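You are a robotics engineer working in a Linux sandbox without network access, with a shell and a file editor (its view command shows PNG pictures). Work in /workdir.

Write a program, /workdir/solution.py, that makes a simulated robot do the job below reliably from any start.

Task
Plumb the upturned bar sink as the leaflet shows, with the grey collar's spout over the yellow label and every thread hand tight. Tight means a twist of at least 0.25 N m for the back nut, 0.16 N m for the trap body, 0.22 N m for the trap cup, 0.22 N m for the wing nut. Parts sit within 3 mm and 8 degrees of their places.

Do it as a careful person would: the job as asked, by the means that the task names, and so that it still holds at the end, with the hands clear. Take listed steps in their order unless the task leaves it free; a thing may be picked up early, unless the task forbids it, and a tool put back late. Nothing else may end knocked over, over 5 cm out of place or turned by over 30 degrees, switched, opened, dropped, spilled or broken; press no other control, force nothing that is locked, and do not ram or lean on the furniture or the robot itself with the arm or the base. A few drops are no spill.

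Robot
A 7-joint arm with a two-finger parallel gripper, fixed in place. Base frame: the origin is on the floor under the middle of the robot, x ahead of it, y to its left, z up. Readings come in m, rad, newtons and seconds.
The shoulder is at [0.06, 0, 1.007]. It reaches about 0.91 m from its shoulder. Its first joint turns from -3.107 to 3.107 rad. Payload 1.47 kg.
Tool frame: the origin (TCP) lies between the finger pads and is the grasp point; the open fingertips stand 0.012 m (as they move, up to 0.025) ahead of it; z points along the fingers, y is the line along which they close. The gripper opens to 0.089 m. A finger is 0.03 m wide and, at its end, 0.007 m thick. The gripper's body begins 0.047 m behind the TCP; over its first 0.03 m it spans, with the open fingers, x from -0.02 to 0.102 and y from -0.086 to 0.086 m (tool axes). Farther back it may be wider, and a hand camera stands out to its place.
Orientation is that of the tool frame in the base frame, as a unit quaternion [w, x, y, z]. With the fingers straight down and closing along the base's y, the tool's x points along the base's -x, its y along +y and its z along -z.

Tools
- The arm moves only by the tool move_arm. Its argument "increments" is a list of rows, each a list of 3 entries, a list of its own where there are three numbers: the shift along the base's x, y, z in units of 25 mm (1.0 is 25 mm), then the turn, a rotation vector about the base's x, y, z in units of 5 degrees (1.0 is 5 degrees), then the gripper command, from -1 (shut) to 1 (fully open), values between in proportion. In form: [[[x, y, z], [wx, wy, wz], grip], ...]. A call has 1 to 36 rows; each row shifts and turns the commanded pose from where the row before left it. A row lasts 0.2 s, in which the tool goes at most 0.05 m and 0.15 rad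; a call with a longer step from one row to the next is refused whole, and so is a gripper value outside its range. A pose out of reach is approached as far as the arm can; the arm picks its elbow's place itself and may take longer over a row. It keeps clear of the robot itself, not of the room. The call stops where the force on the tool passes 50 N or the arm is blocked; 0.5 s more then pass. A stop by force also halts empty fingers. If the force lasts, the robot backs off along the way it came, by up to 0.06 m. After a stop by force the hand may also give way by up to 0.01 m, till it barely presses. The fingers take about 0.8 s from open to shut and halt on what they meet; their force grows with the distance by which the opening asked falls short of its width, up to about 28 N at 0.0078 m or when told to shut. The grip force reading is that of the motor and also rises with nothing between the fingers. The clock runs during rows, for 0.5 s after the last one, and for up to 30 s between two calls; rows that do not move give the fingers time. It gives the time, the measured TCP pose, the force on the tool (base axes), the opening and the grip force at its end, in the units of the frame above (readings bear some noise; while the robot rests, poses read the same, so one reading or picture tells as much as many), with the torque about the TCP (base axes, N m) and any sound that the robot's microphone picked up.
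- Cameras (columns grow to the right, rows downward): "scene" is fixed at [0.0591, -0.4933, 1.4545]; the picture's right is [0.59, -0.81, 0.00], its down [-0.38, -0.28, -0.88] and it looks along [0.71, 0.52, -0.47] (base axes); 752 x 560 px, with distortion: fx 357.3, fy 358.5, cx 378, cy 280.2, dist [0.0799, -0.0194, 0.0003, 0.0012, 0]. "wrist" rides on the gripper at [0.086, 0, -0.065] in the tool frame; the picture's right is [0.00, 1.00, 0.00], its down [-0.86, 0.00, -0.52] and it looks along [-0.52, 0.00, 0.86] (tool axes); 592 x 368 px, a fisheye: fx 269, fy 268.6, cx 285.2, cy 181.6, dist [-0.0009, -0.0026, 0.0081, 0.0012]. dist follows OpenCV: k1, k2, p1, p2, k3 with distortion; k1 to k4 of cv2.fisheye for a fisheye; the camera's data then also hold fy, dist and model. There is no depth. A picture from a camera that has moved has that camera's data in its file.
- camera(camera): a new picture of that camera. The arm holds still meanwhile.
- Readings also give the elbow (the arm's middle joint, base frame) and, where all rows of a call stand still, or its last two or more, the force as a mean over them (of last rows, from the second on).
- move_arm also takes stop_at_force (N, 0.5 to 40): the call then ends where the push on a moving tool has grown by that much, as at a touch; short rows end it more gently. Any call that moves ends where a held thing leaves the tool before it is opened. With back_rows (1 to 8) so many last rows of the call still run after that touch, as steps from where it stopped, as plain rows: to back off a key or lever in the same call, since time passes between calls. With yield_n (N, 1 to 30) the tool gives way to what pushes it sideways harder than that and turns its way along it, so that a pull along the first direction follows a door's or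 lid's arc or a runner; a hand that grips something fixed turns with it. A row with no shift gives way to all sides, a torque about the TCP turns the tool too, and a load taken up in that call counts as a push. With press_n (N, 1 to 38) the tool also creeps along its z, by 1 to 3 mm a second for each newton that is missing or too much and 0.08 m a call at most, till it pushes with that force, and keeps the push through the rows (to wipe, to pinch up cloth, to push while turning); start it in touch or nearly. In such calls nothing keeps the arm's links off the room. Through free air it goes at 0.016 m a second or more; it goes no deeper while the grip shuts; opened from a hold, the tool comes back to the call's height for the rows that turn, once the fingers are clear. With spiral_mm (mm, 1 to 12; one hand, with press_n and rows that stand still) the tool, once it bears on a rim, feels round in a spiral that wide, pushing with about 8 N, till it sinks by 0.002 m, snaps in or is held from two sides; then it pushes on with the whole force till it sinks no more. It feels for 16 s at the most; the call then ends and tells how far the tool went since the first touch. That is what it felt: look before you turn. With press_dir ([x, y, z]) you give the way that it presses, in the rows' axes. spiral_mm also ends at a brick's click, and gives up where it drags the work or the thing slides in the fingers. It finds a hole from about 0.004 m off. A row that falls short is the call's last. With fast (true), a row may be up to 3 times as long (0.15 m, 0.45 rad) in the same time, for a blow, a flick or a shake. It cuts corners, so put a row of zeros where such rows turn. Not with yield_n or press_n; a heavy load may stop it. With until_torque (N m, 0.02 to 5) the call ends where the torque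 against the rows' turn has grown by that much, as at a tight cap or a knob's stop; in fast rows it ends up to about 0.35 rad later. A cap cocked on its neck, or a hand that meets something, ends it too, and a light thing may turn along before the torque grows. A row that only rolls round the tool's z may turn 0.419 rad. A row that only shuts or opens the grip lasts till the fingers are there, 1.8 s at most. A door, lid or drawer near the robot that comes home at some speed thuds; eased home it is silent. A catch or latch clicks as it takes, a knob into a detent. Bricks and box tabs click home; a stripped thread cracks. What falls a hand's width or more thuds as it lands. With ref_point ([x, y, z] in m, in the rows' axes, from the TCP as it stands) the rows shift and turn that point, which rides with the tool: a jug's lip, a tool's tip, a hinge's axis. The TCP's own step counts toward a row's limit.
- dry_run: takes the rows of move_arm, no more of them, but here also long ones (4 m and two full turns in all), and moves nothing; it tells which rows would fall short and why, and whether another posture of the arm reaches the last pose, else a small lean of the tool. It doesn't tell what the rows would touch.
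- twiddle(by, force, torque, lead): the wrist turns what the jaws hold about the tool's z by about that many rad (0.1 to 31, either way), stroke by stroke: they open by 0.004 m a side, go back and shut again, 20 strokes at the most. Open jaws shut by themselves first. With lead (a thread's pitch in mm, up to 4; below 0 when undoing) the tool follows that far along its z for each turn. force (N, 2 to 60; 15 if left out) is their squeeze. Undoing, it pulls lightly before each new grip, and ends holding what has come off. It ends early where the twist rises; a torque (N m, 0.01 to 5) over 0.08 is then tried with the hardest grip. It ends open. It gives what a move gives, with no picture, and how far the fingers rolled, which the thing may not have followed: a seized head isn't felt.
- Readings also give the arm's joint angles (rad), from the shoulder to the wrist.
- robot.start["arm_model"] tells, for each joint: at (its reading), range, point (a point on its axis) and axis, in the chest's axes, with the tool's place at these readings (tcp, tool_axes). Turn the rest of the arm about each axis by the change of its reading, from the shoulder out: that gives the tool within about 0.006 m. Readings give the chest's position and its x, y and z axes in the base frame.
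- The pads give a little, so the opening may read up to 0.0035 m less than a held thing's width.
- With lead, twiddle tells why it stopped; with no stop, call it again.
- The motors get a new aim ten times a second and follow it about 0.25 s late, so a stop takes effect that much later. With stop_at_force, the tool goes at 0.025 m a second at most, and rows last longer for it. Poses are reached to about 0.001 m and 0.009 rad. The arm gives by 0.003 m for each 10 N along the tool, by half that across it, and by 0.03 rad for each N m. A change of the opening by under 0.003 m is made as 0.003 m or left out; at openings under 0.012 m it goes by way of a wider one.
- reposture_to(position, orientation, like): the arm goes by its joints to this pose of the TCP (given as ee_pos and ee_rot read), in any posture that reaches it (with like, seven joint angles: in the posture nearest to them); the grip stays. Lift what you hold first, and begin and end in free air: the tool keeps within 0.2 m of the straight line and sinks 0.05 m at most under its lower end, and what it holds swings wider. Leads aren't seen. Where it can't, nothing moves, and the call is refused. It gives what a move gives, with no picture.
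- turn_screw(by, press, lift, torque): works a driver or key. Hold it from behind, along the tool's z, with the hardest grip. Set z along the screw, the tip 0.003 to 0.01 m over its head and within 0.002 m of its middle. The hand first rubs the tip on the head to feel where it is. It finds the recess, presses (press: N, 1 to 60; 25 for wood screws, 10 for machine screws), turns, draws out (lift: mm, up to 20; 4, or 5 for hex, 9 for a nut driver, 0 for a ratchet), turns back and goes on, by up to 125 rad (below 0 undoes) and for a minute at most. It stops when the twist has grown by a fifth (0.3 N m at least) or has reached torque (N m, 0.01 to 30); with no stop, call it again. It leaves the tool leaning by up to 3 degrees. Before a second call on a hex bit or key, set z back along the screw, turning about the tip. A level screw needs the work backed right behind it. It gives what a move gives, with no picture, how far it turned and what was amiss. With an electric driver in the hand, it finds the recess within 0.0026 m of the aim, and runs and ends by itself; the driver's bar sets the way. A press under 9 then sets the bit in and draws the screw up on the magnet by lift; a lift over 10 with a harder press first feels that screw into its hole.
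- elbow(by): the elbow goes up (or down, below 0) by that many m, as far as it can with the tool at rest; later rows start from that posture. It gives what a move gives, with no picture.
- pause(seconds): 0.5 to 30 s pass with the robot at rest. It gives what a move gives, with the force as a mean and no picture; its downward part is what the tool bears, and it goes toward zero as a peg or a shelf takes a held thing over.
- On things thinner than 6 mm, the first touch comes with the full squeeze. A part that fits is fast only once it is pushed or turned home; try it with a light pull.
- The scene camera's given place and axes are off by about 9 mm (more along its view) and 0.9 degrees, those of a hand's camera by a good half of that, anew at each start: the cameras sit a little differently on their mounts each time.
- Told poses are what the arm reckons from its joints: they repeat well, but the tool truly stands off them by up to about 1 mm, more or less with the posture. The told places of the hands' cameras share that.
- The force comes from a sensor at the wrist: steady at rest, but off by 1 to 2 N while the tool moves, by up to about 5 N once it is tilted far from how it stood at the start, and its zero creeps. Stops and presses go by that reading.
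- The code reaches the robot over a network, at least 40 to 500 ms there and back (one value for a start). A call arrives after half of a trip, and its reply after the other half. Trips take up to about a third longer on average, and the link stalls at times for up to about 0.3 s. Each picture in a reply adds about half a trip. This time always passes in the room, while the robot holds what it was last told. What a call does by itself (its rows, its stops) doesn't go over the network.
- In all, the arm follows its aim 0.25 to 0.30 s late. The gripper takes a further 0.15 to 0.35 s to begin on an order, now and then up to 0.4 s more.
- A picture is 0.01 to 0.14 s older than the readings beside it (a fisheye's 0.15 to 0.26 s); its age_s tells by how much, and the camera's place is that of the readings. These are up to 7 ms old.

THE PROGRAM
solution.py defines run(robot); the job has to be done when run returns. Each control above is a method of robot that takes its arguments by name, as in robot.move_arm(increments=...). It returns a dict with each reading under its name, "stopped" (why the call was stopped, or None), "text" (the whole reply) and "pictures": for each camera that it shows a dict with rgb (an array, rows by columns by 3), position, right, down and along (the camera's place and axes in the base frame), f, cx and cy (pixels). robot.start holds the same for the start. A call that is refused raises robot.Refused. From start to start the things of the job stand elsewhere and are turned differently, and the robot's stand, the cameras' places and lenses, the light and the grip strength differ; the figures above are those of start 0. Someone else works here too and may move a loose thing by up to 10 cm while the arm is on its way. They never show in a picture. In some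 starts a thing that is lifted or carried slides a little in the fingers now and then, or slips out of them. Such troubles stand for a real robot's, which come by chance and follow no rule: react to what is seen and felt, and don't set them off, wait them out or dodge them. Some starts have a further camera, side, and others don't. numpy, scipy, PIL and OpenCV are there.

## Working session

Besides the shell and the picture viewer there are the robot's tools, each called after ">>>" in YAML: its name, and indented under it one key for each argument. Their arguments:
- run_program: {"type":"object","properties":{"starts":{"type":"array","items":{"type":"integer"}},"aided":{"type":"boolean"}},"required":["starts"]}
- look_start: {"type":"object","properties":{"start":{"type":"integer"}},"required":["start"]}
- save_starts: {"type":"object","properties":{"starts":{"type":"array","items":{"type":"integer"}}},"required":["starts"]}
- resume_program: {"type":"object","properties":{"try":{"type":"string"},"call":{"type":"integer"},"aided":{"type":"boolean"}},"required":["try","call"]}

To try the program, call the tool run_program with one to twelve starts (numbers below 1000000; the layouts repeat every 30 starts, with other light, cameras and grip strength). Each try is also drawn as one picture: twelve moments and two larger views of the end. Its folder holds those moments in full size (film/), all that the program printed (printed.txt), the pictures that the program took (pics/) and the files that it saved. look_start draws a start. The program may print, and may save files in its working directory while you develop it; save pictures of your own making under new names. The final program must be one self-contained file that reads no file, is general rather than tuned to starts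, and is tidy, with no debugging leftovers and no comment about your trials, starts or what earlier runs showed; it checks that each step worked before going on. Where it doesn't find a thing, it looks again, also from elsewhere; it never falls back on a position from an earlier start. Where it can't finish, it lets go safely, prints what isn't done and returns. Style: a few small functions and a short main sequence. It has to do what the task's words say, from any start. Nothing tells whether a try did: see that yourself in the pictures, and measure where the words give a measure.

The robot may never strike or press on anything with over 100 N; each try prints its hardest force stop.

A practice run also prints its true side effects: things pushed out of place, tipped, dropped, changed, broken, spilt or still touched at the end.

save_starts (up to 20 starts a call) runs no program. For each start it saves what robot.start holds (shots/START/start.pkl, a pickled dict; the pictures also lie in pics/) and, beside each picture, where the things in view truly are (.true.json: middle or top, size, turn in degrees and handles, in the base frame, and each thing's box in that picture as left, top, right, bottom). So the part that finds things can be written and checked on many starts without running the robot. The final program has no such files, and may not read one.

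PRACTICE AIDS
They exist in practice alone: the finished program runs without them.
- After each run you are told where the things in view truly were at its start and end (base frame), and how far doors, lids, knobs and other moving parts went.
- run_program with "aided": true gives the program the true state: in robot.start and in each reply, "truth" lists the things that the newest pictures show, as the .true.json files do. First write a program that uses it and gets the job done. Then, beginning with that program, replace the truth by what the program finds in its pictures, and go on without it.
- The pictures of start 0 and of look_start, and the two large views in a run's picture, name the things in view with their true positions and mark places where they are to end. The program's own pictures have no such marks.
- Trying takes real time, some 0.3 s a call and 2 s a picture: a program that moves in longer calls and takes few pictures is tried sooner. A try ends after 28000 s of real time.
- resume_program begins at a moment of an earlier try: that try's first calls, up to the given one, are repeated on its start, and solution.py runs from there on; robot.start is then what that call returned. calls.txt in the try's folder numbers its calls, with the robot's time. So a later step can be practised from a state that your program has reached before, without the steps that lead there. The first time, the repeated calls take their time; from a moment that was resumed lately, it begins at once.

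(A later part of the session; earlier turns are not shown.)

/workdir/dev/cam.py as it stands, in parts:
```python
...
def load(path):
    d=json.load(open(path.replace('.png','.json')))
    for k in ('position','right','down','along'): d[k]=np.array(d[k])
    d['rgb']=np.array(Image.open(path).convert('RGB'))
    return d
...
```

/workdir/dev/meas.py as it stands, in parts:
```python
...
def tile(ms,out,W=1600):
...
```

```bash
cd /workdir && ls && ls dev runs | head -100 && cat dev/kin.py dev/base.py dev/vis.py
```

```text
dev
pics
runs
shots
solution.py
start0
dev:
ba.py
base.py
cam.py
d1.npy
d1b.npy
head.py
kin.py
lay.py
leaf.py
m2.py
m3.py
meas.py
sheet.py
start1.py
t.py
tab.py
vis.py

runs:
002_start1
004_start1
005_start1
006_start1
007_start1
008_start1
009_start1
010_start1
011_start1
012_start1
013_start1
014_start1
015_start1
016_start1
017_start1
018_start1
019_start1
020_start1
021_start1
022_start1
023_start1
024_start1
025_start1
026_start1
027_start1
028_start30
028_start32
028_start33
028_start37
028_start38
028_start41
028_start45
028_start47
028_start51
028_start55
028_start58
028_start59
import numpy as np
from scipy.spatial.transform import Rotation as Rot
class Kin:
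    def __init__(s,start):
        m=start['arm_model']; C=np.array(start['chest axes']).T; c=np.array(start['chest position'])
        s.q0=np.array(m['at']); s.lim=np.array(m['range'])
        s.ax=np.array(m['axis'])@C.T; s.ax/=np.linalg.norm(s.ax,axis=1,keepdims=True)
        s.pt=np.array(m['point'])@C.T+c; s.tcp=C@m['tcp']+c; s.R0=C@np.array(m['tool_axes']).T
    def fk(s,q):
        Rs=Rot.from_rotvec(s.ax*(q-s.q0)[:,None]).as_matrix()
        R=np.eye(3); t=np.zeros(3); pts=[]; axs=[]
        for i in range(7):
            pts.append(R@s.pt[i]+t); axs.append(R@s.ax[i])
            t=R@(s.pt[i]-Rs[i]@s.pt[i])+t; R=R@Rs[i]
        return R@s.tcp+t,R@s.R0,np.array(pts),np.array(axs)
    def ik(s,p,R,q,n=60,free=(0,1,3,4,5,6)):
        q=np.array(q,float); free=list(free)
        for i in range(n):
            P,Q,pts,axs=s.fk(q)
            e=np.r_[p-P,0.3*Rot.from_matrix(R@Q.T).as_rotvec()]
            if np.linalg.norm(e)<2e-4: return q
            J=np.r_[np.cross(axs,P-pts).T,0.3*axs.T][:,free]
            d=J.T@np.linalg.solve(J@J.T+1e-4*np.eye(6),e)
            q[free]+=d*min(1,0.4/np.abs(d).max()); q=np.clip(q,s.lim[:,0],s.lim[:,1])
        return None
import numpy as np
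from scipy.spatial.transform import Rotation as Rot
def quat(R):
    x,y,z,w=Rot.from_matrix(R).as_quat(); return [w,x,y,z]
def mat(q): return Rot.from_quat([q[1],q[2],q[3],q[0]]).as_matrix()
def down(yaw):
    c,s=np.cos(yaw),np.sin(yaw); return np.array([[c,s,0],[s,-c,0],[0,0,-1.]])
def tip(w): return np.sqrt(0.055**2-(w/2-0.009)**2)-0.0297
class A:
    def __init__(s,robot,w=0.0888):
        s.r=robot; s.s=robot.start; s.w=w; s.sync()
    def sync(s): s.p=np.array(s.s['ee_pos']); s.R=mat(s.s['ee_rot'])
    def show(s,tag):
        r=s.s; R=mat(r['ee_rot'])
        print(f"{tag} t={r['time']} p={r['ee_pos']} yaw={np.arctan2(R[1,0],R[0,0]):.3f} F={r['wrist_force']} T={r['torque']} o={r['opening']} g={r['grip_force']} j7={r['joint angles'][6]}",(r['stopped'] or '')[:100],*[l for l in r['text'].split('\n') if l.split(':')[0] not in ('time','ee_pos','ee_rot','wrist_force','torque','opening','grip_force','joint angles','elbow','chest position','chest axes','joints allow a turn about the tool\'s z of') and l!=r['stopped']])
    def rows(s,d,w,n,hold=0,tag='',**kw):
        g=float(np.clip(s.w/0.0444-1,-1,1))
        rows=[[(np.array(d)/n/0.025).tolist(),(np.degrees(w)/n/5).tolist(),g]]*n+[[[0,0,0],[0,0,0],g]]*hold
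        s.s=s.r.move_arm(increments=rows,**kw)
        s.p=s.p+d; s.R=Rot.from_rotvec(w).as_matrix()@s.R
        if s.s['stopped'] or 'press_n' in kw or 'yield_n' in kw: s.sync()
        if tag: s.show(tag)
        return s.s
    def go(s,p,R=None,w=None,step=0.04,tag='',hold=0,**kw):
        if w is not None: s.w=w
        if R is None: R=s.R
        d=np.array(p)-s.p; w=Rot.from_matrix(R@s.R.T).as_rotvec()
        n=int(max(1,np.ceil(np.linalg.norm(d)/step),np.ceil(np.linalg.norm(w)/0.13)))
        return s.rows(d,w,min(n,36-hold),hold,tag,**kw)
    def z(s,z,**kw): return s.go([*s.p[:2],z],**kw)
    def fine(s,n=3):
        p,R=s.p.copy(),s.R.copy()
        for i in range(n):
            e=p-s.s['ee_pos']; w=Rot.from_matrix(R@mat(s.s['ee_rot']).T).as_rotvec()
            print('  err',np.round(e*1000,1),np.round(w*1000))
            if np.linalg.norm(e[:2])<0.00025: break
            s.rows(e,w,1,1)
        s.p,s.R=p,R
    def grip(s,w,tag='grip'): s.w=w; return s.rows(np.zeros(3),np.zeros(3),1,2,tag)
    def rep(s,p,R,like=None):
        kw={} if like is None else dict(like=list(like))
        s.s=s.r.reposture_to(position=list(map(float,p)),orientation=quat(R),**kw); s.p=np.array(p,float); s.R=R
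    def pic(s): return s.r.camera(camera='wrist')
    def truth(s,*names):
        for t in s.r.camera(camera='wrist').get('truth',[]):
            if t['name'] in names: print('   TRUTH',t['name'],t['centre'],t['yaw'],t['tilt'],t['size'])
    def via(s,p,yaw,z=0.95,w=None):
        if s.p[2]<z: s.z(z)
        y0=np.arctan2(s.R[1,0],s.R[0,0])
        if abs(yaw-y0)>2.5: s.go([*(s.p[:2]+p[:2])/2,z],down((y0+yaw)/2),w)
        s.go([p[0],p[1],z],down(yaw),w); s.go(p,step=0.025)
Z=np.array([0,0,1.]); O=np.zeros(3)
def tilted(yaw,t): return down(yaw)@Rot.from_rotvec([0,t,0]).as_matrix()
def corner(c,R,w,z=0.7415):
    """TCP such that the fingers' lowest corner stands at c"""
    return np.array([c[0],c[1],z])-R[:,2]*tip(w)+R[:,0]*0.015
def fly(a,p,R,tag='fly'):
    k=Kin(START1); p=np.array(p,float); y=np.arctan2(p[1],p[0]-0.06)
    j7=(y-np.arctan2(R[1,0],R[0,0])+np.pi)%(2*np.pi)-np.pi
    q=k.ik(p,R,[y,0.3,0,1.5,0,1.0,j7]); 
    if q is None: print('no ik',p); a.rep(p,R); return
    t=a.s['time']; a.rep(p,R,q.tolist()); print(tag,'dt',round(a.s['time']-t,1),'want',np.round(q,2),'got',a.s['joint angles'],'err',np.round((p-a.s['ee_pos'])*1000,1))
def azim(c): return np.arctan2(c[1],c[0]-0.06)
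def strokes(a,wopen,wshut,target,step=0.4,n=5,press=None):
    tot=0; slow=False
    for k in range(n):
        a.grip(wopen,''); t0=a.s['torque'][2]; j=a.s['joint angles'][6]+2.7
        g=a.w/0.0444-1; m=int(np.ceil(j/0.4))
        a.s=a.r.move_arm(increments=[[[0,0,0],[0,0,np.degrees(j)/m/5],g]]*m); a.R=Rot.from_rotvec(Z*j).as_matrix()@a.R
        a.grip(wshut,''); out=[]
        while a.s['joint angles'][6]<2.5:
            T=a.s["torque"][2]; st=step if T<0.07 and not slow else 0.05; slow=slow or T>=0.07
            a.s=a.r.move_arm(increments=[[[0,0,-st*0.0025/6.28/0.025],[0,0,-np.degrees(st)/5],a.w/0.0444-1]]); tot+=st
            a.R=Rot.from_rotvec(-Z*st).as_matrix()@a.R; a.p[2]-=st*0.0025/6.28
            out.append(f"{tot:.1f}:{a.s['torque'][2]}")
            if a.s['torque'][2]>=target: break
        print(t0,' '.join(out)); a.show('stroke')
        if a.s['torque'][2]>=target: return
import cv2
from scipy.optimize import least_squares
class View:
    def __init__(self, pic, mount):
        self.pic = pic
        self.rgb = cv2.GaussianBlur(np.asarray(pic["rgb"], np.float32), (0, 0), 0.6)
        self.remount(mount)
    def remount(self, mount):
        told = Rot.from_matrix(np.array([self.pic[k] for k in ("right", "down", "along")]).T)
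        self.pos = np.array(self.pic["position"]) + told.apply(mount[:3])
        self.axes = (told * Rot.from_rotvec(mount[3:])).as_matrix()
    def project(self, X):
        c, pic = (X - self.pos) @ self.axes, self.pic
        r = np.hypot(c[..., 0], c[..., 1]) + 1e-9
        t = np.arctan2(r, c[..., 2])
        s = t * np.polyval([*pic["dist"][::-1], 1.0], t * t) / r
        return pic["f"] * s * c[..., 0] + pic["cx"], pic["fy"] * s * c[..., 1] + pic["cy"]
    def sample(self, X):
        u, v = self.project(X)
        return cv2.remap(self.rgb, u.astype(np.float32), v.astype(np.float32), cv2.INTER_LINEAR, borderValue=(np.nan,) * 3)
def ring_points(centre, circles, n=72):
    a = np.linspace(0, 2 * np.pi, n, endpoint=False)
    out = np.c_[np.cos(a), np.sin(a), 0 * a]
    return np.vstack([np.r_[centre[:2], z] + r * out for r, z in circles]), np.tile(out, (len(circles), 1))
def edges(view, P, N, reach):
    s = np.arange(-reach, reach + 1e-6, 0.0001)
    h = 0.8 * np.linalg.norm(P.mean(0) - view.pos) / view.pic["f"]
    X = P[:, None] + N[:, None] * s[:, None]
    G = np.nan_to_num(np.linalg.norm(view.sample(X + h * N[:, None]) - view.sample(X - h * N[:, None]), axis=-1))
    i = G.argmax(1)
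    return s[i], (i > 0) & (i < len(s) - 1) & (G.max(1) > 10)
def fit(view, centre, circles, reaches=(0.003, 0.002, 0.0012, 0.0012), free=False):
    c = np.array(centre[:2], float); circles = list(circles)
    for reach in reaches:
        P, N = ring_points(c, circles)
        d, ok = edges(view, P, N, reach)
        A = N[:, :2]
        if free: A = np.c_[A, np.repeat(np.eye(len(circles)), 72, 0)]
        x = least_squares(lambda x: (A @ x - d * 1000)[ok], np.zeros(A.shape[1]), loss="cauchy", f_scale=0.3).x / 1000
        c += x[:2]
        if free: circles = [(r + e, z) for (r, z), e in zip(circles, x[2:])]
    q = np.mean(ok & (np.abs(A @ x - d) < 0.0005))
    print('   fit', np.round(c, 4), 'D', [round(2000 * r, 1) for r, z in circles], 'q', round(q, 2))
    return c
D1=np.array([0.0003,-0.0067,0.0002,-0.007,-0.0055,-0.006])
def see(a): return View(a.pic()['pictures']['wrist'],D1)
```

```bash
cd /workdir && cat solution.py | tail -60; cat dev/meas.py dev/m2.py dev/sheet.py dev/lay.py dev/cam.py
```

```text
            print('  err',np.round(e*1000,1),np.round(w*1000))
            if np.linalg.norm(e[:2])<0.00025: break
            s.rows(e,w,1,1)
        s.p,s.R=p,R
    def grip(s,w,tag='grip'): s.w=w; return s.rows(np.zeros(3),np.zeros(3),1,2,tag)
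    def rep(s,p,R,like=None):
        kw={} if like is None else dict(like=list(like))
        s.s=s.r.reposture_to(position=list(map(float,p)),orientation=quat(R),**kw); s.p=np.array(p,float); s.R=R
    def pic(s): return s.r.camera(camera='wrist')
    def truth(s,*names):
        for t in s.r.camera(camera='wrist').get('truth',[]):
            if t['name'] in names: print('   TRUTH',t['name'],t['centre'],t['yaw'],t['tilt'],t['size'])
    def via(s,p,yaw,z=0.95,w=None):
        if s.p[2]<z: s.z(z)
        y0=np.arctan2(s.R[1,0],s.R[0,0])
        if abs(yaw-y0)>2.5: s.go([*(s.p[:2]+p[:2])/2,z],down((y0+yaw)/2),w)
        s.go([p[0],p[1],z],down(yaw),w); s.go(p,step=0.025)
Z=np.array([0,0,1.]); O=np.zeros(3)
def tilted(yaw,t): return down(yaw)@Rot.from_rotvec([0,t,0]).as_matrix()
def corner(c,R,w,z=0.7415):
    """TCP such that the fingers' lowest corner stands at c"""
    return np.array([c[0],c[1],z])-R[:,2]*tip(w)+R[:,0]*0.015
def fly(a,p,R,tag='fly'):
    k=Kin(a.r.start); p=np.array(p,float); y=np.arctan2(p[1],p[0]-0.06)
    j7=(y-np.arctan2(R[1,0],R[0,0])+np.pi)%(2*np.pi)-np.pi
    q=k.ik(p,R,[y,0.3,0,1.5,0,1.0,j7]); 
    if q is None: print('no ik',p); a.rep(p,R); return
    t=a.s['time']; a.rep(p,R,q.tolist()); print(tag,'dt',round(a.s['time']-t,1),'want',np.round(q,2),'got',a.s['joint angles'],'err',np.round((p-a.s['ee_pos'])*1000,1))
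def azim(c): return np.arctan2(c[1],c[0]-0.06)
def strokes(a,wopen,wshut,target,step=0.4,n=5,press=None):
    tot=0; slow=False
    for k in range(n):
        a.grip(wopen,''); t0=a.s['torque'][2]; j=a.s['joint angles'][6]+2.7
        g=a.w/0.0444-1; m=int(np.ceil(j/0.4))
        a.s=a.r.move_arm(increments=[[[0,0,0],[0,0,np.degrees(j)/m/5],g]]*m); a.R=Rot.from_rotvec(Z*j).as_matrix()@a.R
        a.grip(wshut,''); out=[]
        while a.s['joint angles'][6]<2.5:
            T=a.s["torque"][2]; st=step if T<0.07 and not slow else 0.05; slow=slow or T>=0.07
            a.s=a.r.move_arm(increments=[[[0,0,-st*0.0025/6.28/0.025],[0,0,-np.degrees(st)/5],a.w/0.0444-1]]); tot+=st
            a.R=Rot.from_rotvec(-Z*st).as_matrix()@a.R; a.p[2]-=st*0.0025/6.28
            out.append(f"{tot:.1f}:{a.s['torque'][2]}")
            if a.s['torque'][2]>=target: break
        print(t0,' '.join(out)); a.show('stroke')
        if a.s['torque'][2]>=target: return
import pickle
def run(robot):
    a=A(robot); out=dict(start={k:v for k,v in robot.start.items() if k!='pictures'},survey=[],calib=[]); truth={}
    def shot(key):
        r=robot.camera(camera='wrist'); out[key].append(r)
        for t in r.get('truth',[]): truth[t['name']]=t
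    def go(p,R):
        k=Kin(robot.start); y=azim(p); j7=(y-np.arctan2(R[1,0],R[0,0])+np.pi)%(2*np.pi)-np.pi
        q=k.ik(np.array(p),R,[y,0.3,0,1.5,0,1.0,j7]); a.rep(p,R,q.tolist()); a.rows(O,O,1)
    for r,t,az in ((.45,0,-25),(.45,0,15),(.45,0,55),(.62,31,56),(.62,31,28),(.62,31,0),(.62,31,-30)):
        y=np.radians(az); go([0.06+r*np.cos(y),r*np.sin(y),1.03],tilted(y,np.radians(t))); shot('survey')
    s=truth['bar sink']; y=np.radians(s['yaw']); tail=np.array(s['centre'][:2])-0.035*np.array([np.cos(y),np.sin(y)]); y=azim(tail)
    go([*tail,1.02],down(y))
    for dy,dx,dl,z in ((0,-0.05,0,1.0),(-2,0,0.06,1.0),(-2,0,0,0.945),(0,0,0,0.945),(2,0,0,0.945),(2,0,-0.06,1.0)):
        R=down(y+dy); go([*(tail+R[:2,0]*dx+R[:2,1]*dl),z],R); shot('calib')
    pickle.dump(out,open('data.pkl','wb'))
from cam import *
from scipy.spatial.transform import Rotation as Rot
from scipy.optimize import least_squares
from scipy.ndimage import map_coordinates, gaussian_filter
def corr(p,d):
    q=dict(p); A=axes(p).T; A=Rot.from_matrix(A).as_matrix()
    q['position']=p['position']+A@d[:3]; B=A@Rot.from_rotvec(d[3:]).as_matrix()
    q['right'],q['down'],q['along']=B.T; return q
def circ(c,r,n=90):
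    t=np.linspace(0,2*np.pi,n,endpoint=False); return np.array(c)+r*np.c_[np.cos(t),np.sin(t),0*t]
def edges(p,P,rng):
    uv=project(p,P); t=np.roll(uv,-1,0)-np.roll(uv,1,0); n=np.c_[t[:,1],-t[:,0]]; n/=np.linalg.norm(n,axis=1,keepdims=True)
    s=np.arange(-rng-1,rng+1.01,0.25); X=uv[:,None]+n[:,None]*s[None,:,None]
    if 'f32' not in p: p['f32']=gaussian_filter(p['rgb'].astype(float),(0.6,0.6,0))
    V=np.stack([map_coordinates(p['f32'][...,k],[X[...,1],X[...,0]],order=1,mode='nearest') for k in range(3)],-1)
    G=np.linalg.norm(V[:,8:]-V[:,:-8],axis=-1); s=s[4:-4]
    i=np.argmax(G,1); ok=(i>0)&(i<len(s)-1)&(G.max(1)>15)&(uv[:,0]>3)&(uv[:,0]<588)&(uv[:,1]>3)&(uv[:,1]<364)
    return uv+n*s[i][:,None],n,ok
def draw(p,Ps,sc=4,pad=15):
    uvs=[project(p,P) for P in Ps]; a=np.vstack(uvs); x0,y0=np.maximum(a.min(0)-pad,0).astype(int); x1,y1=(a.max(0)+pad).astype(int)
    m=cv2.resize(p['rgb'][y0:y1,x0:x1],None,fx=sc,fy=sc,interpolation=cv2.INTER_CUBIC).copy()
    for uv in uvs:
        for u,v in uv: cv2.circle(m,(int((u-x0+.5)*sc),int((v-y0+.5)*sc)),1,(0,255,0),-1)
    return m
def tile(ms,out,W=1600):
    rows=[[]];w=0
    for m in ms:
        if w+m.shape[1]>W and rows[-1]: rows.append([]); w=0
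        rows[-1].append(m); w+=m.shape[1]
    H=sum(max(m.shape[0] for m in r) for r in rows); C=np.zeros((H,max(sum(m.shape[1] for m in r) for r in rows),3),np.uint8); y=0
    for r in rows:
        x=0
        for m in r: C[y:y+m.shape[0],x:x+m.shape[1]]=m; x+=m.shape[1]
        y+=max(m.shape[0] for m in r)
    Image.fromarray(C).save(out)
def ortho(p,c,u,v,w,h,res=0.0002,grid=0.01):
    u=np.array(u,float);v=np.array(v,float)
    a=np.arange(-w,w,res); b=np.arange(h,-h,-res); X=np.array(c)+a[None,:,None]*u+b[:,None,None]*v
    uv=project(p,X).astype(np.float32); m=cv2.remap(p['rgb'],uv[...,0],uv[...,1],cv2.INTER_CUBIC)
    for g in np.arange(-np.floor(w/grid),np.floor(w/grid)+1):
        for k in np.arange(-np.floor(h/grid),np.floor(h/grid)+1):
            cv2.circle(m,(int(round((g*grid+w)/res)),int(round((h-k*grid)/res))),3 if g==k==0 else 1,(255,0,0) if g==0 or k==0 else (0,255,0),-1)
    return m
from meas import *
D=np.load('d1.npy'); L=lambda n: load(f'../runs/006_start1/pics/{n:03d}_wrist.png')
P={n:L(n) for n in (6,11,16,21,26,31,36,41,46,51,55,60,65,70,75,80,85,90,94)}
# name: centre, [(r,z)], views
O={'red':([0.478,0.535],[(0.029,0.760),(0.0235,0.760)],[70,75,80,90]),
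'blue':([0.476,0.459],[(0.021,0.760),(0.0045,0.760)],[70,80,90]),
'gask':([0.402,0.537],[(0.029,0.761),(0.022,0.761)],[70,80,90]),
'nut':([0.41,0.627],[(0.027,0.752),(0.021,0.752)],[75,80,85,90]),
'disc':([0.608,-0.094],[(0.022,0.749),(0.005,0.749)],[31,41]),
'cup':([0.782,0.008],[(0.0275,0.797)],[26]),
'tube':([0.329,0.042],[(0.016,0.815),(0.013,0.815)],[46]),
'tail':([0.4734,0.273],[(0.017,0.896)],[55,60,65]),
}
names=list(O); x=np.r_[D,np.concatenate([O[k][0]+[r for r,z in O[k][1]] for k in names])]
def un(x):
    o={};i=6
    for k in names:
        n=len(O[k][1]); o[k]=(x[i:i+2],x[i+2:i+2+n]); i+=2+n
    return o
for rng in (5,4,3,2,2):
    o=un(x); Q={n:corr(p,x[:6]) for n,p in P.items()}; E=[]
    for k in names:
        for j,(r,z) in enumerate(O[k][1]):
            for v in O[k][2]:
                E.append((k,j,z,v,*edges(Q[v],circ([*o[k][0],z],o[k][1][j]),rng)))
    def res(x):
        o=un(x); Q={n:corr(p,x[:6]) for n,p in P.items()}
        return np.concatenate([np.sum((project(Q[v],circ([*o[k][0],z],o[k][1][j]))-uv)*n,1)[ok] for k,j,z,v,uv,n,ok in E]+[(x[:6]-D)*[1e3,1e3,1e3,500,500,500]])
    x=least_squares(res,x,loss='cauchy',f_scale=0.5,x_scale=0.001).x
    print(np.median(np.abs(res(x))),np.round(x[:6],4))
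o=un(x); np.save('d1b.npy',x[:6])
for k in names: print(k,np.round(o[k][0],4),np.round(o[k][1]*2000,1))
Q={n:corr(p,x[:6]) for n,p in P.items()}
tile([draw(Q[v],[circ([*o[k][0],z],o[k][1][j],40) for j,(r,z) in enumerate(O[k][1])],3) for k in names for v in O[k][2][:3]],'/tmp/a.png',1900)
import sys,glob
from PIL import Image, ImageDraw
def sheet(fs,out,cols=3,scale=1,crop=None):
    ims=[]
    for f in fs:
        m=Image.open(f).convert('RGB')
        if crop: m=m.crop(crop)
        m=m.resize((int(m.width*scale),int(m.height*scale)),Image.BICUBIC)
        ImageDraw.Draw(m).text((3,3),f.split('/')[-1] if 'pics' in f else f[-40:],fill=(255,255,0)); ims.append(m)
    w=max(m.width for m in ims);h=max(m.height for m in ims)
    W=Image.new('RGB',(w*cols,h*((len(ims)+cols-1)//cols)))
    for i,m in enumerate(ims): W.paste(m,(w*(i%cols),h*(i//cols)))
    W.save(out)
if __name__=='__main__':
    fs=sorted(glob.glob(sys.argv[1]))
    a,b=int(sys.argv[2]),int(sys.argv[3])
    sheet(fs[a:b],'/tmp/a.png',int(sys.argv[4]) if len(sys.argv)>4 else 3,float(sys.argv[5]) if len(sys.argv)>5 else 1,eval(sys.argv[6]) if len(sys.argv)>6 else None)
import json,glob,pickle,numpy as np,cv2
from PIL import Image
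def things(s):
    th={}
    for f in glob.glob(f'/workdir/shots/{s}/pics/*.true.json'):
        for t in json.load(open(f))['things']: th[(t['name'],tuple(t['centre']))]=t
    return list(th.values())
if __name__=='__main__':
  W=np.full((5*330,6*330,3),255,np.uint8); names=set()
  for s in range(30):
    d=pickle.load(open(f'/workdir/shots/{s}/start.pkl','rb'))
    m=np.full((330,330,3),235,np.uint8); f=lambda p:(int(165-p[1]*220),int(300-p[0]*220))
    sh=np.array(d['chest position'])+d['arm_model']['point'][0]
    cv2.circle(m,f(sh),int(.72*220),(200,200,200)); cv2.circle(m,f(sh),4,(0,0,0))
    for t in things(s):
        names.add(t['name']); a=np.radians(t['yaw']); u=np.array([np.cos(a),np.sin(a)]); v=np.array([-u[1],u[0]]); c=np.array(t['centre'][:2]); sx,sy=t['size'][0]/2,t['size'][1]/2
        col={'bar sink':(90,90,90),'trap body':(255,0,255),'trap cup':(0,160,0),'overflow collar':(0,200,200),'back nut':(255,128,0),'red seal':(255,0,0),'blue washer':(0,0,255),'dip tube':(120,0,200),'wing nut':(160,140,0)}.get(t['name'],(0,0,0))
        cv2.polylines(m,[np.array([f(c+i*sx*u+j*sy*v) for i,j in((1,1),(1,-1),(-1,-1),(-1,1))])],True,col)
        if t['name'] in('bar sink','trap body'): cv2.line(m,f(c),f(c+u*sx),col)
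    cv2.putText(m,f"{s} sh={np.round(sh,2).tolist()}",(3,14),0,.45,(0,0,0))
    W[s//6*330:s//6*330+330,s%6*330:s%6*330+330]=m; W[:,s%6*330]=0; W[s//6*330]=0
  Image.fromarray(W).save('/tmp/a.png'); print(names)
import numpy as np, cv2, json
from PIL import Image
def load(path):
    d=json.load(open(path.replace('.png','.json')))
    for k in ('position','right','down','along'): d[k]=np.array(d[k])
    d['rgb']=np.array(Image.open(path).convert('RGB'))
    return d
def K(p): return np.array([[p['f'],0,p['cx']],[0,p.get('fy',p['f']),p['cy']],[0,0,1.]])
def axes(p): return np.array([p['right'],p['down'],p['along']])
def rays(p,uv):
    uv=np.asarray(uv,float).reshape(-1,1,2)
    if p.get('model')=='fisheye': n=cv2.fisheye.undistortPoints(uv,K(p),np.array(p['dist'],float))
    else: n=cv2.undistortPoints(uv,K(p),np.array(p.get('dist',np.zeros(5)),float))
    n=n.reshape(-1,2); d=np.c_[n,np.ones(len(n))]@axes(p)
    return d/np.linalg.norm(d,axis=1,keepdims=True)
def onplane(p,uv,z):
    d=rays(p,uv); return p['position']+d*((z-p['position'][2])/d[:,2])[:,None]
def project(p,X):
    X=np.asarray(X,float); c=(X-p['position'])@axes(p).T
    x,y,z=c[...,0],c[...,1],c[...,2]
    if p.get('model')=='fisheye':
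        r=np.hypot(x,y)+1e-12; t=np.arctan2(r,z); k=p['dist']; t2=t*t
        s=t*(1+t2*(k[0]+t2*(k[1]+t2*(k[2]+t2*k[3]))))/r; a,b=x*s,y*s
    else:
        k=p.get('dist',np.zeros(5)); a,b=x/z,y/z; r2=a*a+b*b; s=1+r2*(k[0]+r2*(k[1]+r2*k[4]))
        a,b=a*s+2*k[2]*a*b+k[3]*(r2+2*a*a), b*s+k[2]*(r2+2*b*b)+2*k[3]*a*b
    return np.stack([p['f']*a+p['cx'],p.get('fy',p['f'])*b+p['cy']],-1)
```

```bash
cd /workdir && ls runs/028_start30 runs/028_start30/pics | head -50; python3 dev/sheet.py 'runs/028_start30/pics/*wrist.png' 0 14 3 1; python3 -c "
import pickle
d=pickle.load(open('runs/028_start30/data.pkl','rb'))
print(d['start'].keys()); r=d['survey'][0]; print(r.keys()); print({k:v for k,v in r['pictures']['wrist'].items() if k!='rgb'})
for t in r['truth']: print(t)
"
```

```text
runs/028_start30:
calls.txt
data.pkl
film
film.png
pics
printed.txt
solution.py

runs/028_start30/pics:
000_scene.json
000_scene.png
000_side.json
000_side.png
000_wrist.json
000_wrist.png
003_wrist.json
003_wrist.png
007_wrist.json
007_wrist.png
010_wrist.json
010_wrist.png
014_wrist.json
014_wrist.png
017_wrist.json
017_wrist.png
021_wrist.json
021_wrist.png
024_wrist.json
024_wrist.png
030_wrist.json
030_wrist.png
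034_wrist.json
034_wrist.png
037_wrist.json
037_wrist.png
041_wrist.json
041_wrist.png
045_wrist.json
045_wrist.png
048_wrist.json
048_wrist.png
dict_keys(['stopped', 'text', 'time', 'ee_pos', 'ee_rot', 'wrist_force', 'torque', 'opening', 'grip_force', 'joint angles', 'elbow', 'chest position', 'chest axes', 'truth', 'arm_model'])
dict_keys(['stopped', 'text', 'taken', 'truth', 'pictures'])
{'position': array([ 0.5462, -0.227 ,  1.0926]), 'right': array([-0.4214, -0.9069, -0.0022]), 'down': array([-0.7747,  0.3587,  0.5209]), 'along': array([-0.4715,  0.2213, -0.8537]), 'f': 269.0, 'cx': 285.2, 'cy': 181.6, 'fy': 268.6, 'dist': array([-0.0009, -0.0026,  0.0081,  0.0012]), 'model': 'fisheye', 'age_s': 0.187}
{'name': 'bar sink', 'centre': [0.669, 0.109, 0.818], 'size': [0.3, 0.23, 0.156], 'yaw': 85.0, 'tilt': 0, 'foot_top_z': [0.74, 0.896]}
{'name': 'black gasket', 'centre': [0.462, 0.439, 0.758], 'size': [0.058, 0.058, 0.005], 'yaw': -86.0, 'tilt': 0, 'foot_top_z': [0.756, 0.761]}
{'name': 'overflow collar', 'centre': [0.688, 0.331, 0.749], 'size': [0.084, 0.056, 0.018], 'yaw': -160.0, 'tilt': 0, 'foot_top_z': [0.74, 0.758]}
{'name': 'black gasket', 'centre': [0.467, 0.363, 0.758], 'size': [0.058, 0.058, 0.005], 'yaw': -86.0, 'tilt': 0, 'foot_top_z': [0.756, 0.761]}
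{'name': 'dip tube', 'centre': [0.599, -0.135, 0.777], 'size': [0.032, 0.032, 0.075], 'yaw': 4.0, 'tilt': 0, 'foot_top_z': [0.74, 0.815]}
{'name': 'red seal', 'centre': [0.537, 0.445, 0.758], 'size': [0.058, 0.058, 0.004], 'yaw': -86.0, 'tilt': 0, 'foot_top_z': [0.756, 0.76]}
{'name': 'blue washer', 'centre': [0.543, 0.369, 0.758], 'size': [0.042, 0.042, 0.004], 'yaw': -86.0, 'tilt': 0, 'foot_top_z': [0.756, 0.76]}
{'name': 'clamp disc', 'centre': [0.66, -0.232, 0.744], 'size': [0.044, 0.044, 0.009], 'yaw': -144.0, 'tilt': 0, 'foot_top_z': [0.74, 0.749]}
{'name': 'back nut', 'centre': [0.677, 0.454, 0.746], 'size': [0.056, 0.056, 0.012], 'yaw': 168.0, 'tilt': 0, 'foot_top_z': [0.74, 0.752]}
{'name': 'trap body', 'centre': [0.706, -0.113, 0.765], 'size': [0.057, 0.089, 0.074], 'yaw': 11.0, 'tilt': 90, 'foot_top_z': [0.728, 0.802]}
{'name': 'trap cup', 'centre': [0.507, -0.146, 0.768], 'size': [0.058, 0.058, 0.057], 'yaw': 95.0, 'tilt': 0, 'foot_top_z': [0.74, 0.797]}
{'name': 'wing nut', 'centre': [0.483, -0.233, 0.75], 'size': [0.04, 0.018, 0.02], 'yaw': 23.0, 'tilt': 0, 'foot_top_z': [0.74, 0.76]}
```

View /tmp/a.png

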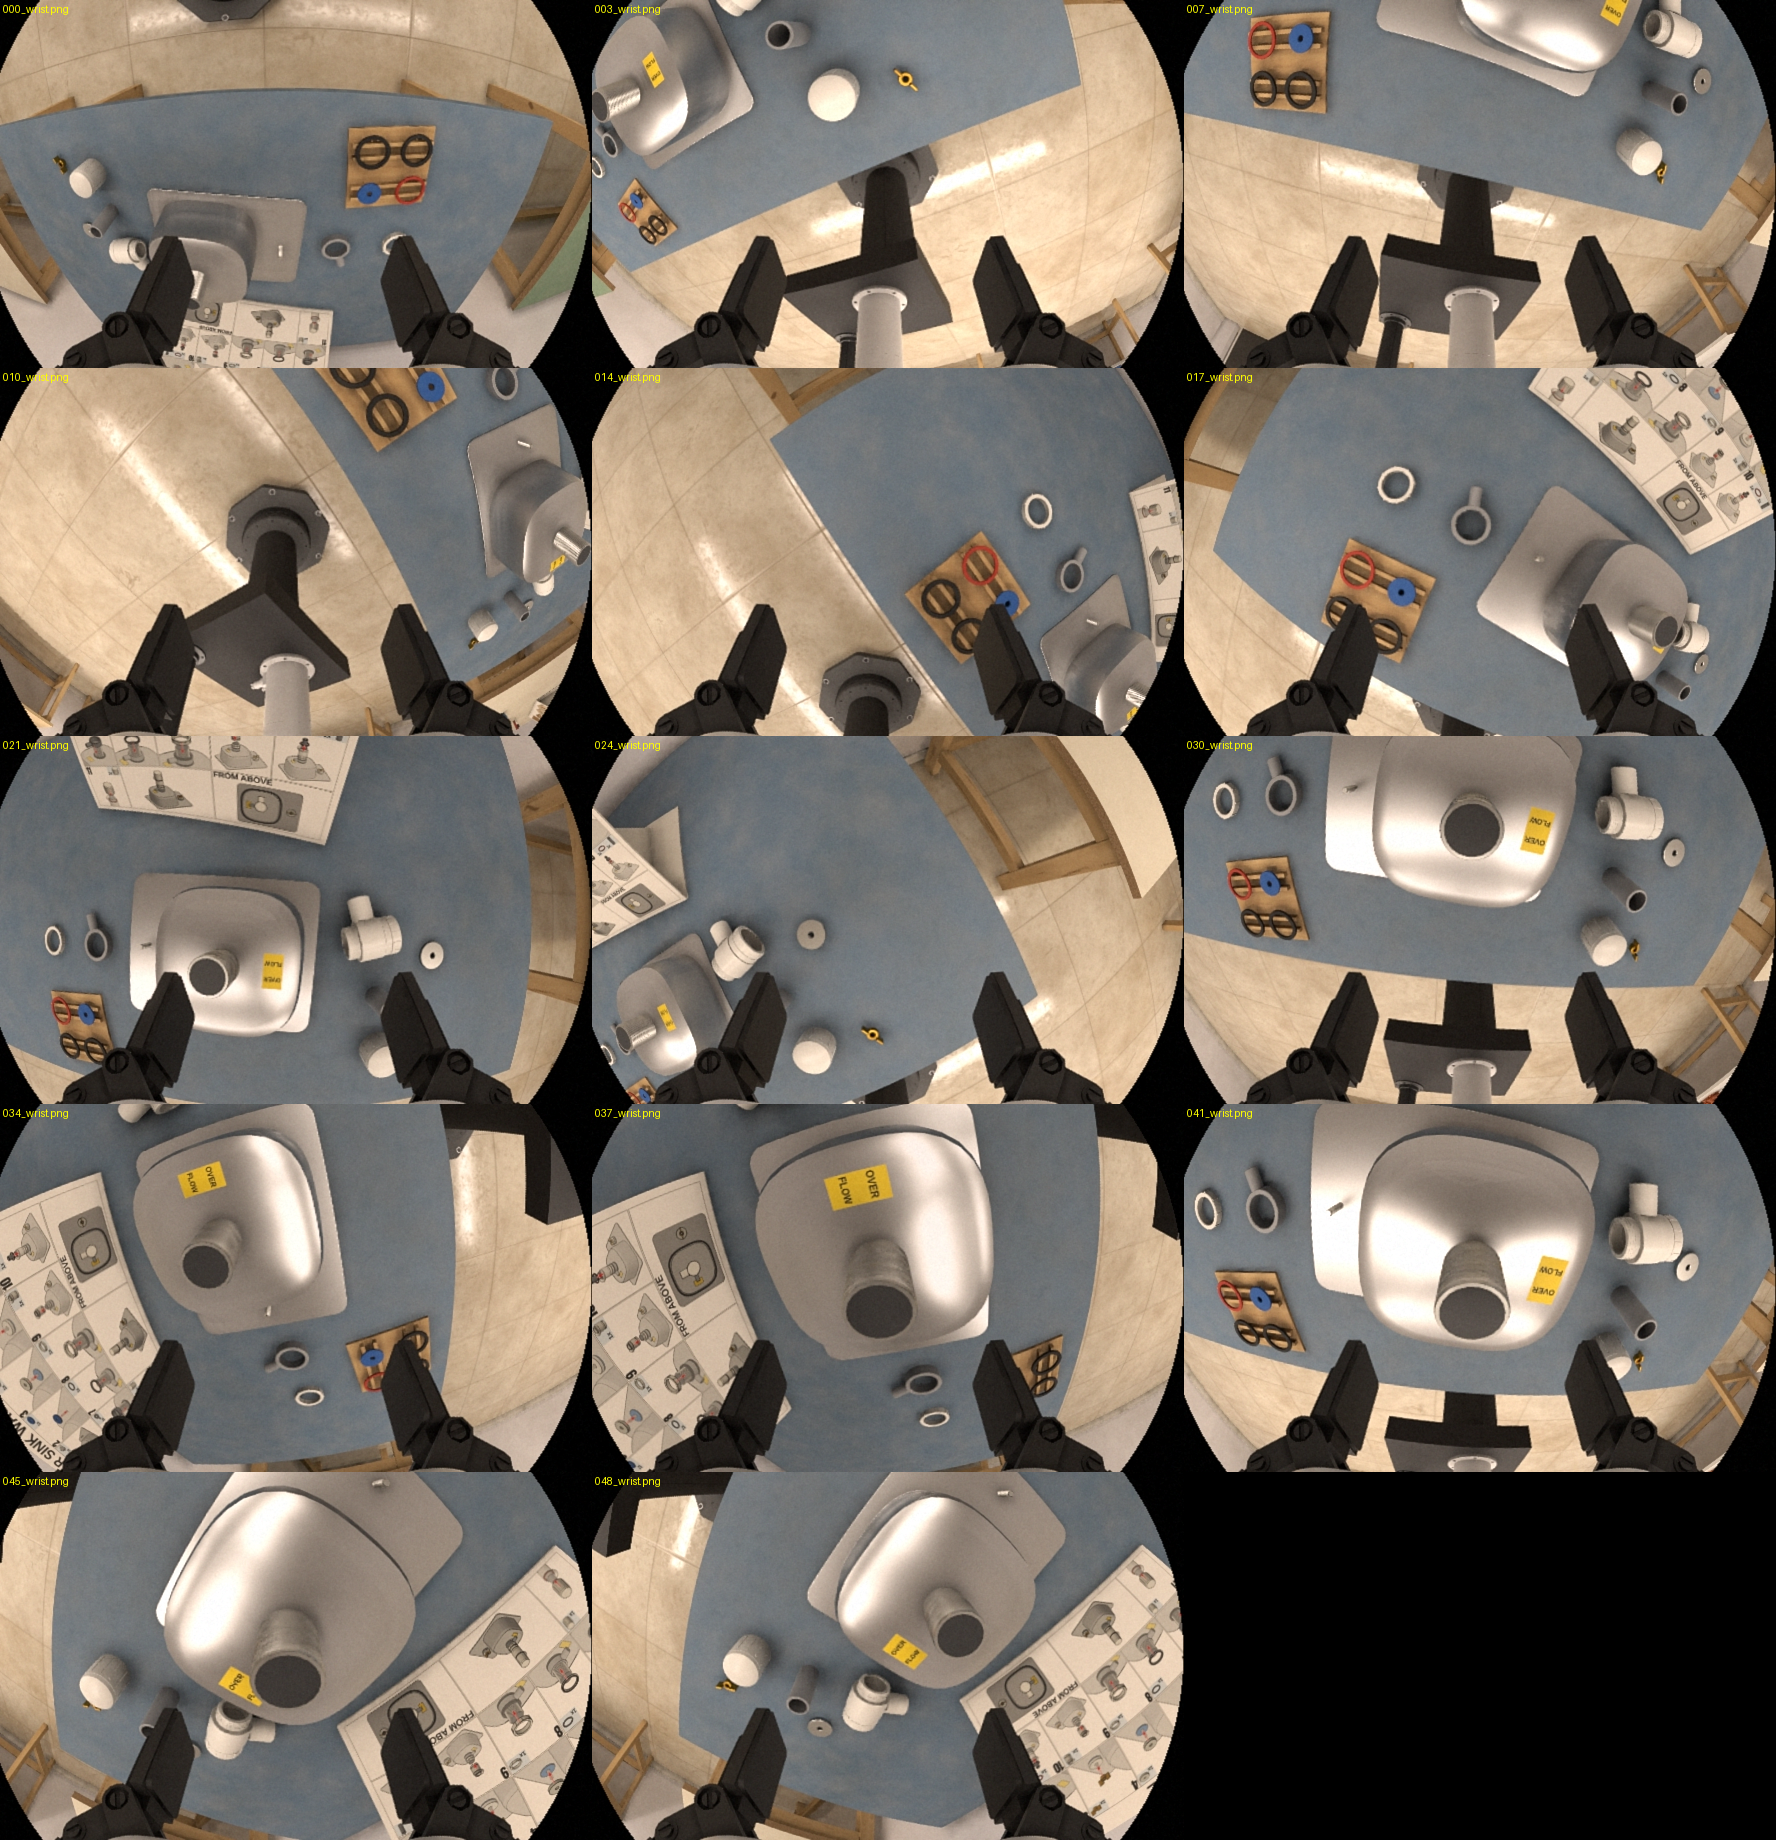

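```bash
cd /workdir && python3 - <<'E'
import pickle,glob,numpy as np,sys
sys.path.insert(0,'dev')
from meas import tile
import cv2
ms=[]
for f in sorted(glob.glob('runs/028_start*/data.pkl')):
    d=pickle.load(open(f,'rb'))
    m=d['survey'][4]['pictures']['wrist']['rgb'].copy(); cv2.putText(m,f[14:16],(5,20),0,.7,(255,255,0),2); ms.append(m)
    print(f, {k:np.round(v,4) if not isinstance(v,str) else v for k,v in d['survey'][4]['pictures']['wrist'].items() if k in('f','cx','cy','fy','dist')}, m.shape, d['start']['chest position'], d['start']['ee_pos'])
tile(ms,'/tmp/a.png',1800)
E
```

```text
runs/028_start30/data.pkl {'f': np.float64(269.0), 'cx': np.float64(285.2), 'cy': np.float64(181.6), 'fy': np.float64(268.6), 'dist': array([-0.0009, -0.0026,  0.0081,  0.0012])} (368, 592, 3) [0.0, 0.0001, 1.0069] [0.3877, 0.2319, 1.0556]
runs/028_start32/data.pkl {'f': np.float64(269.0), 'cx': np.float64(285.2), 'cy': np.float64(181.6), 'fy': np.float64(268.6), 'dist': array([-0.0009, -0.0026,  0.0081,  0.0012])} (368, 592, 3) [-0.0001, -0.0001, 1.0069] [0.3009, 0.2611, 1.0275]
runs/028_start33/data.pkl {'f': np.float64(269.0), 'cx': np.float64(285.2), 'cy': np.float64(181.6), 'fy': np.float64(268.6), 'dist': array([-0.0009, -0.0026,  0.0081,  0.0012])} (368, 592, 3) [0.0, 0.0001, 1.0069] [0.3663, -0.0216, 1.0822]
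runs/028_start37/data.pkl {'f': np.float64(269.0), 'cx': np.float64(285.2), 'cy': np.float64(181.6), 'fy': np.float64(268.6), 'dist': array([-0.0009, -0.0026,  0.0081,  0.0012])} (368, 592, 3) [0.0, -0.0002, 1.0068] [0.2302, 0.3194, 1.0618]
runs/028_start38/data.pkl {'f': np.float64(269.0), 'cx': np.float64(285.2), 'cy': np.float64(181.6), 'fy': np.float64(268.6), 'dist': array([-0.0009, -0.0026,  0.0081,  0.0012])} (368, 592, 3) [0.0, 0.0, 1.0071] [0.4284, 0.2613, 1.0811]
runs/028_start41/data.pkl {'f': np.float64(269.0), 'cx': np.float64(285.2), 'cy': np.float64(181.6), 'fy': np.float64(268.6), 'dist': array([-0.0009, -0.0026,  0.0081,  0.0012])} (368, 592, 3) [0.0, 0.0002, 1.0068] [0.4195, -0.1555, 1.0624]
runs/028_start45/data.pkl {'f': np.float64(269.0), 'cx': np.float64(285.2), 'cy': np.float64(181.6), 'fy': np.float64(268.6), 'dist': array([-0.0009, -0.0026,  0.0081,  0.0012])} (368, 592, 3) [0.0002, -0.0001, 1.007] [0.2407, 0.2887, 1.0648]
runs/028_start47/data.pkl {'f': np.float64(269.0), 'cx': np.float64(285.2), 'cy': np.float64(181.6), 'fy': np.float64(268.6), 'dist': array([-0.0009, -0.0026,  0.0081,  0.0012])} (368, 592, 3) [-0.0, -0.0001, 1.0071] [0.4332, -0.236, 1.0877]
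runs/028_start51/data.pkl {'f': np.float64(269.0), 'cx': np.float64(285.2), 'cy': np.float64(181.6), 'fy': np.float64(268.6), 'dist': array([-0.0009, -0.0026,  0.0081,  0.0012])} (368, 592, 3) [0.0, 0.0002, 1.0072] [0.4513, -0.1033, 1.097]
runs/028_start55/data.pkl {'f': np.float64(269.0), 'cx': np.float64(285.2), 'cy': np.float64(181.6), 'fy': np.float64(268.6), 'dist': array([-0.0009, -0.0026,  0.0081,  0.0012])} (368, 592, 3) [-0.0001, 0.0001, 1.0072] [0.4702, 0.0793, 1.0581]
runs/028_start58/data.pkl {'f': np.float64(269.0), 'cx': np.float64(285.2), 'cy': np.float64(181.6), 'fy': np.float64(268.6), 'dist': array([-0.0009, -0.0026,  0.0081,  0.0012])} (368, 592, 3) [-0.0, -0.0, 1.0071] [0.3594, -0.113, 1.1129]
runs/028_start59/data.pkl {'f': np.float64(269.0), 'cx': np.float64(285.2), 'cy': np.float64(181.6), 'fy': np.float64(268.6), 'dist': array([-0.0009, -0.0026,  0.0081,  0.0012])} (368, 592, 3) [0.0001, 0.0, 1.0071] [0.468, 0.2051, 1.1034]
```

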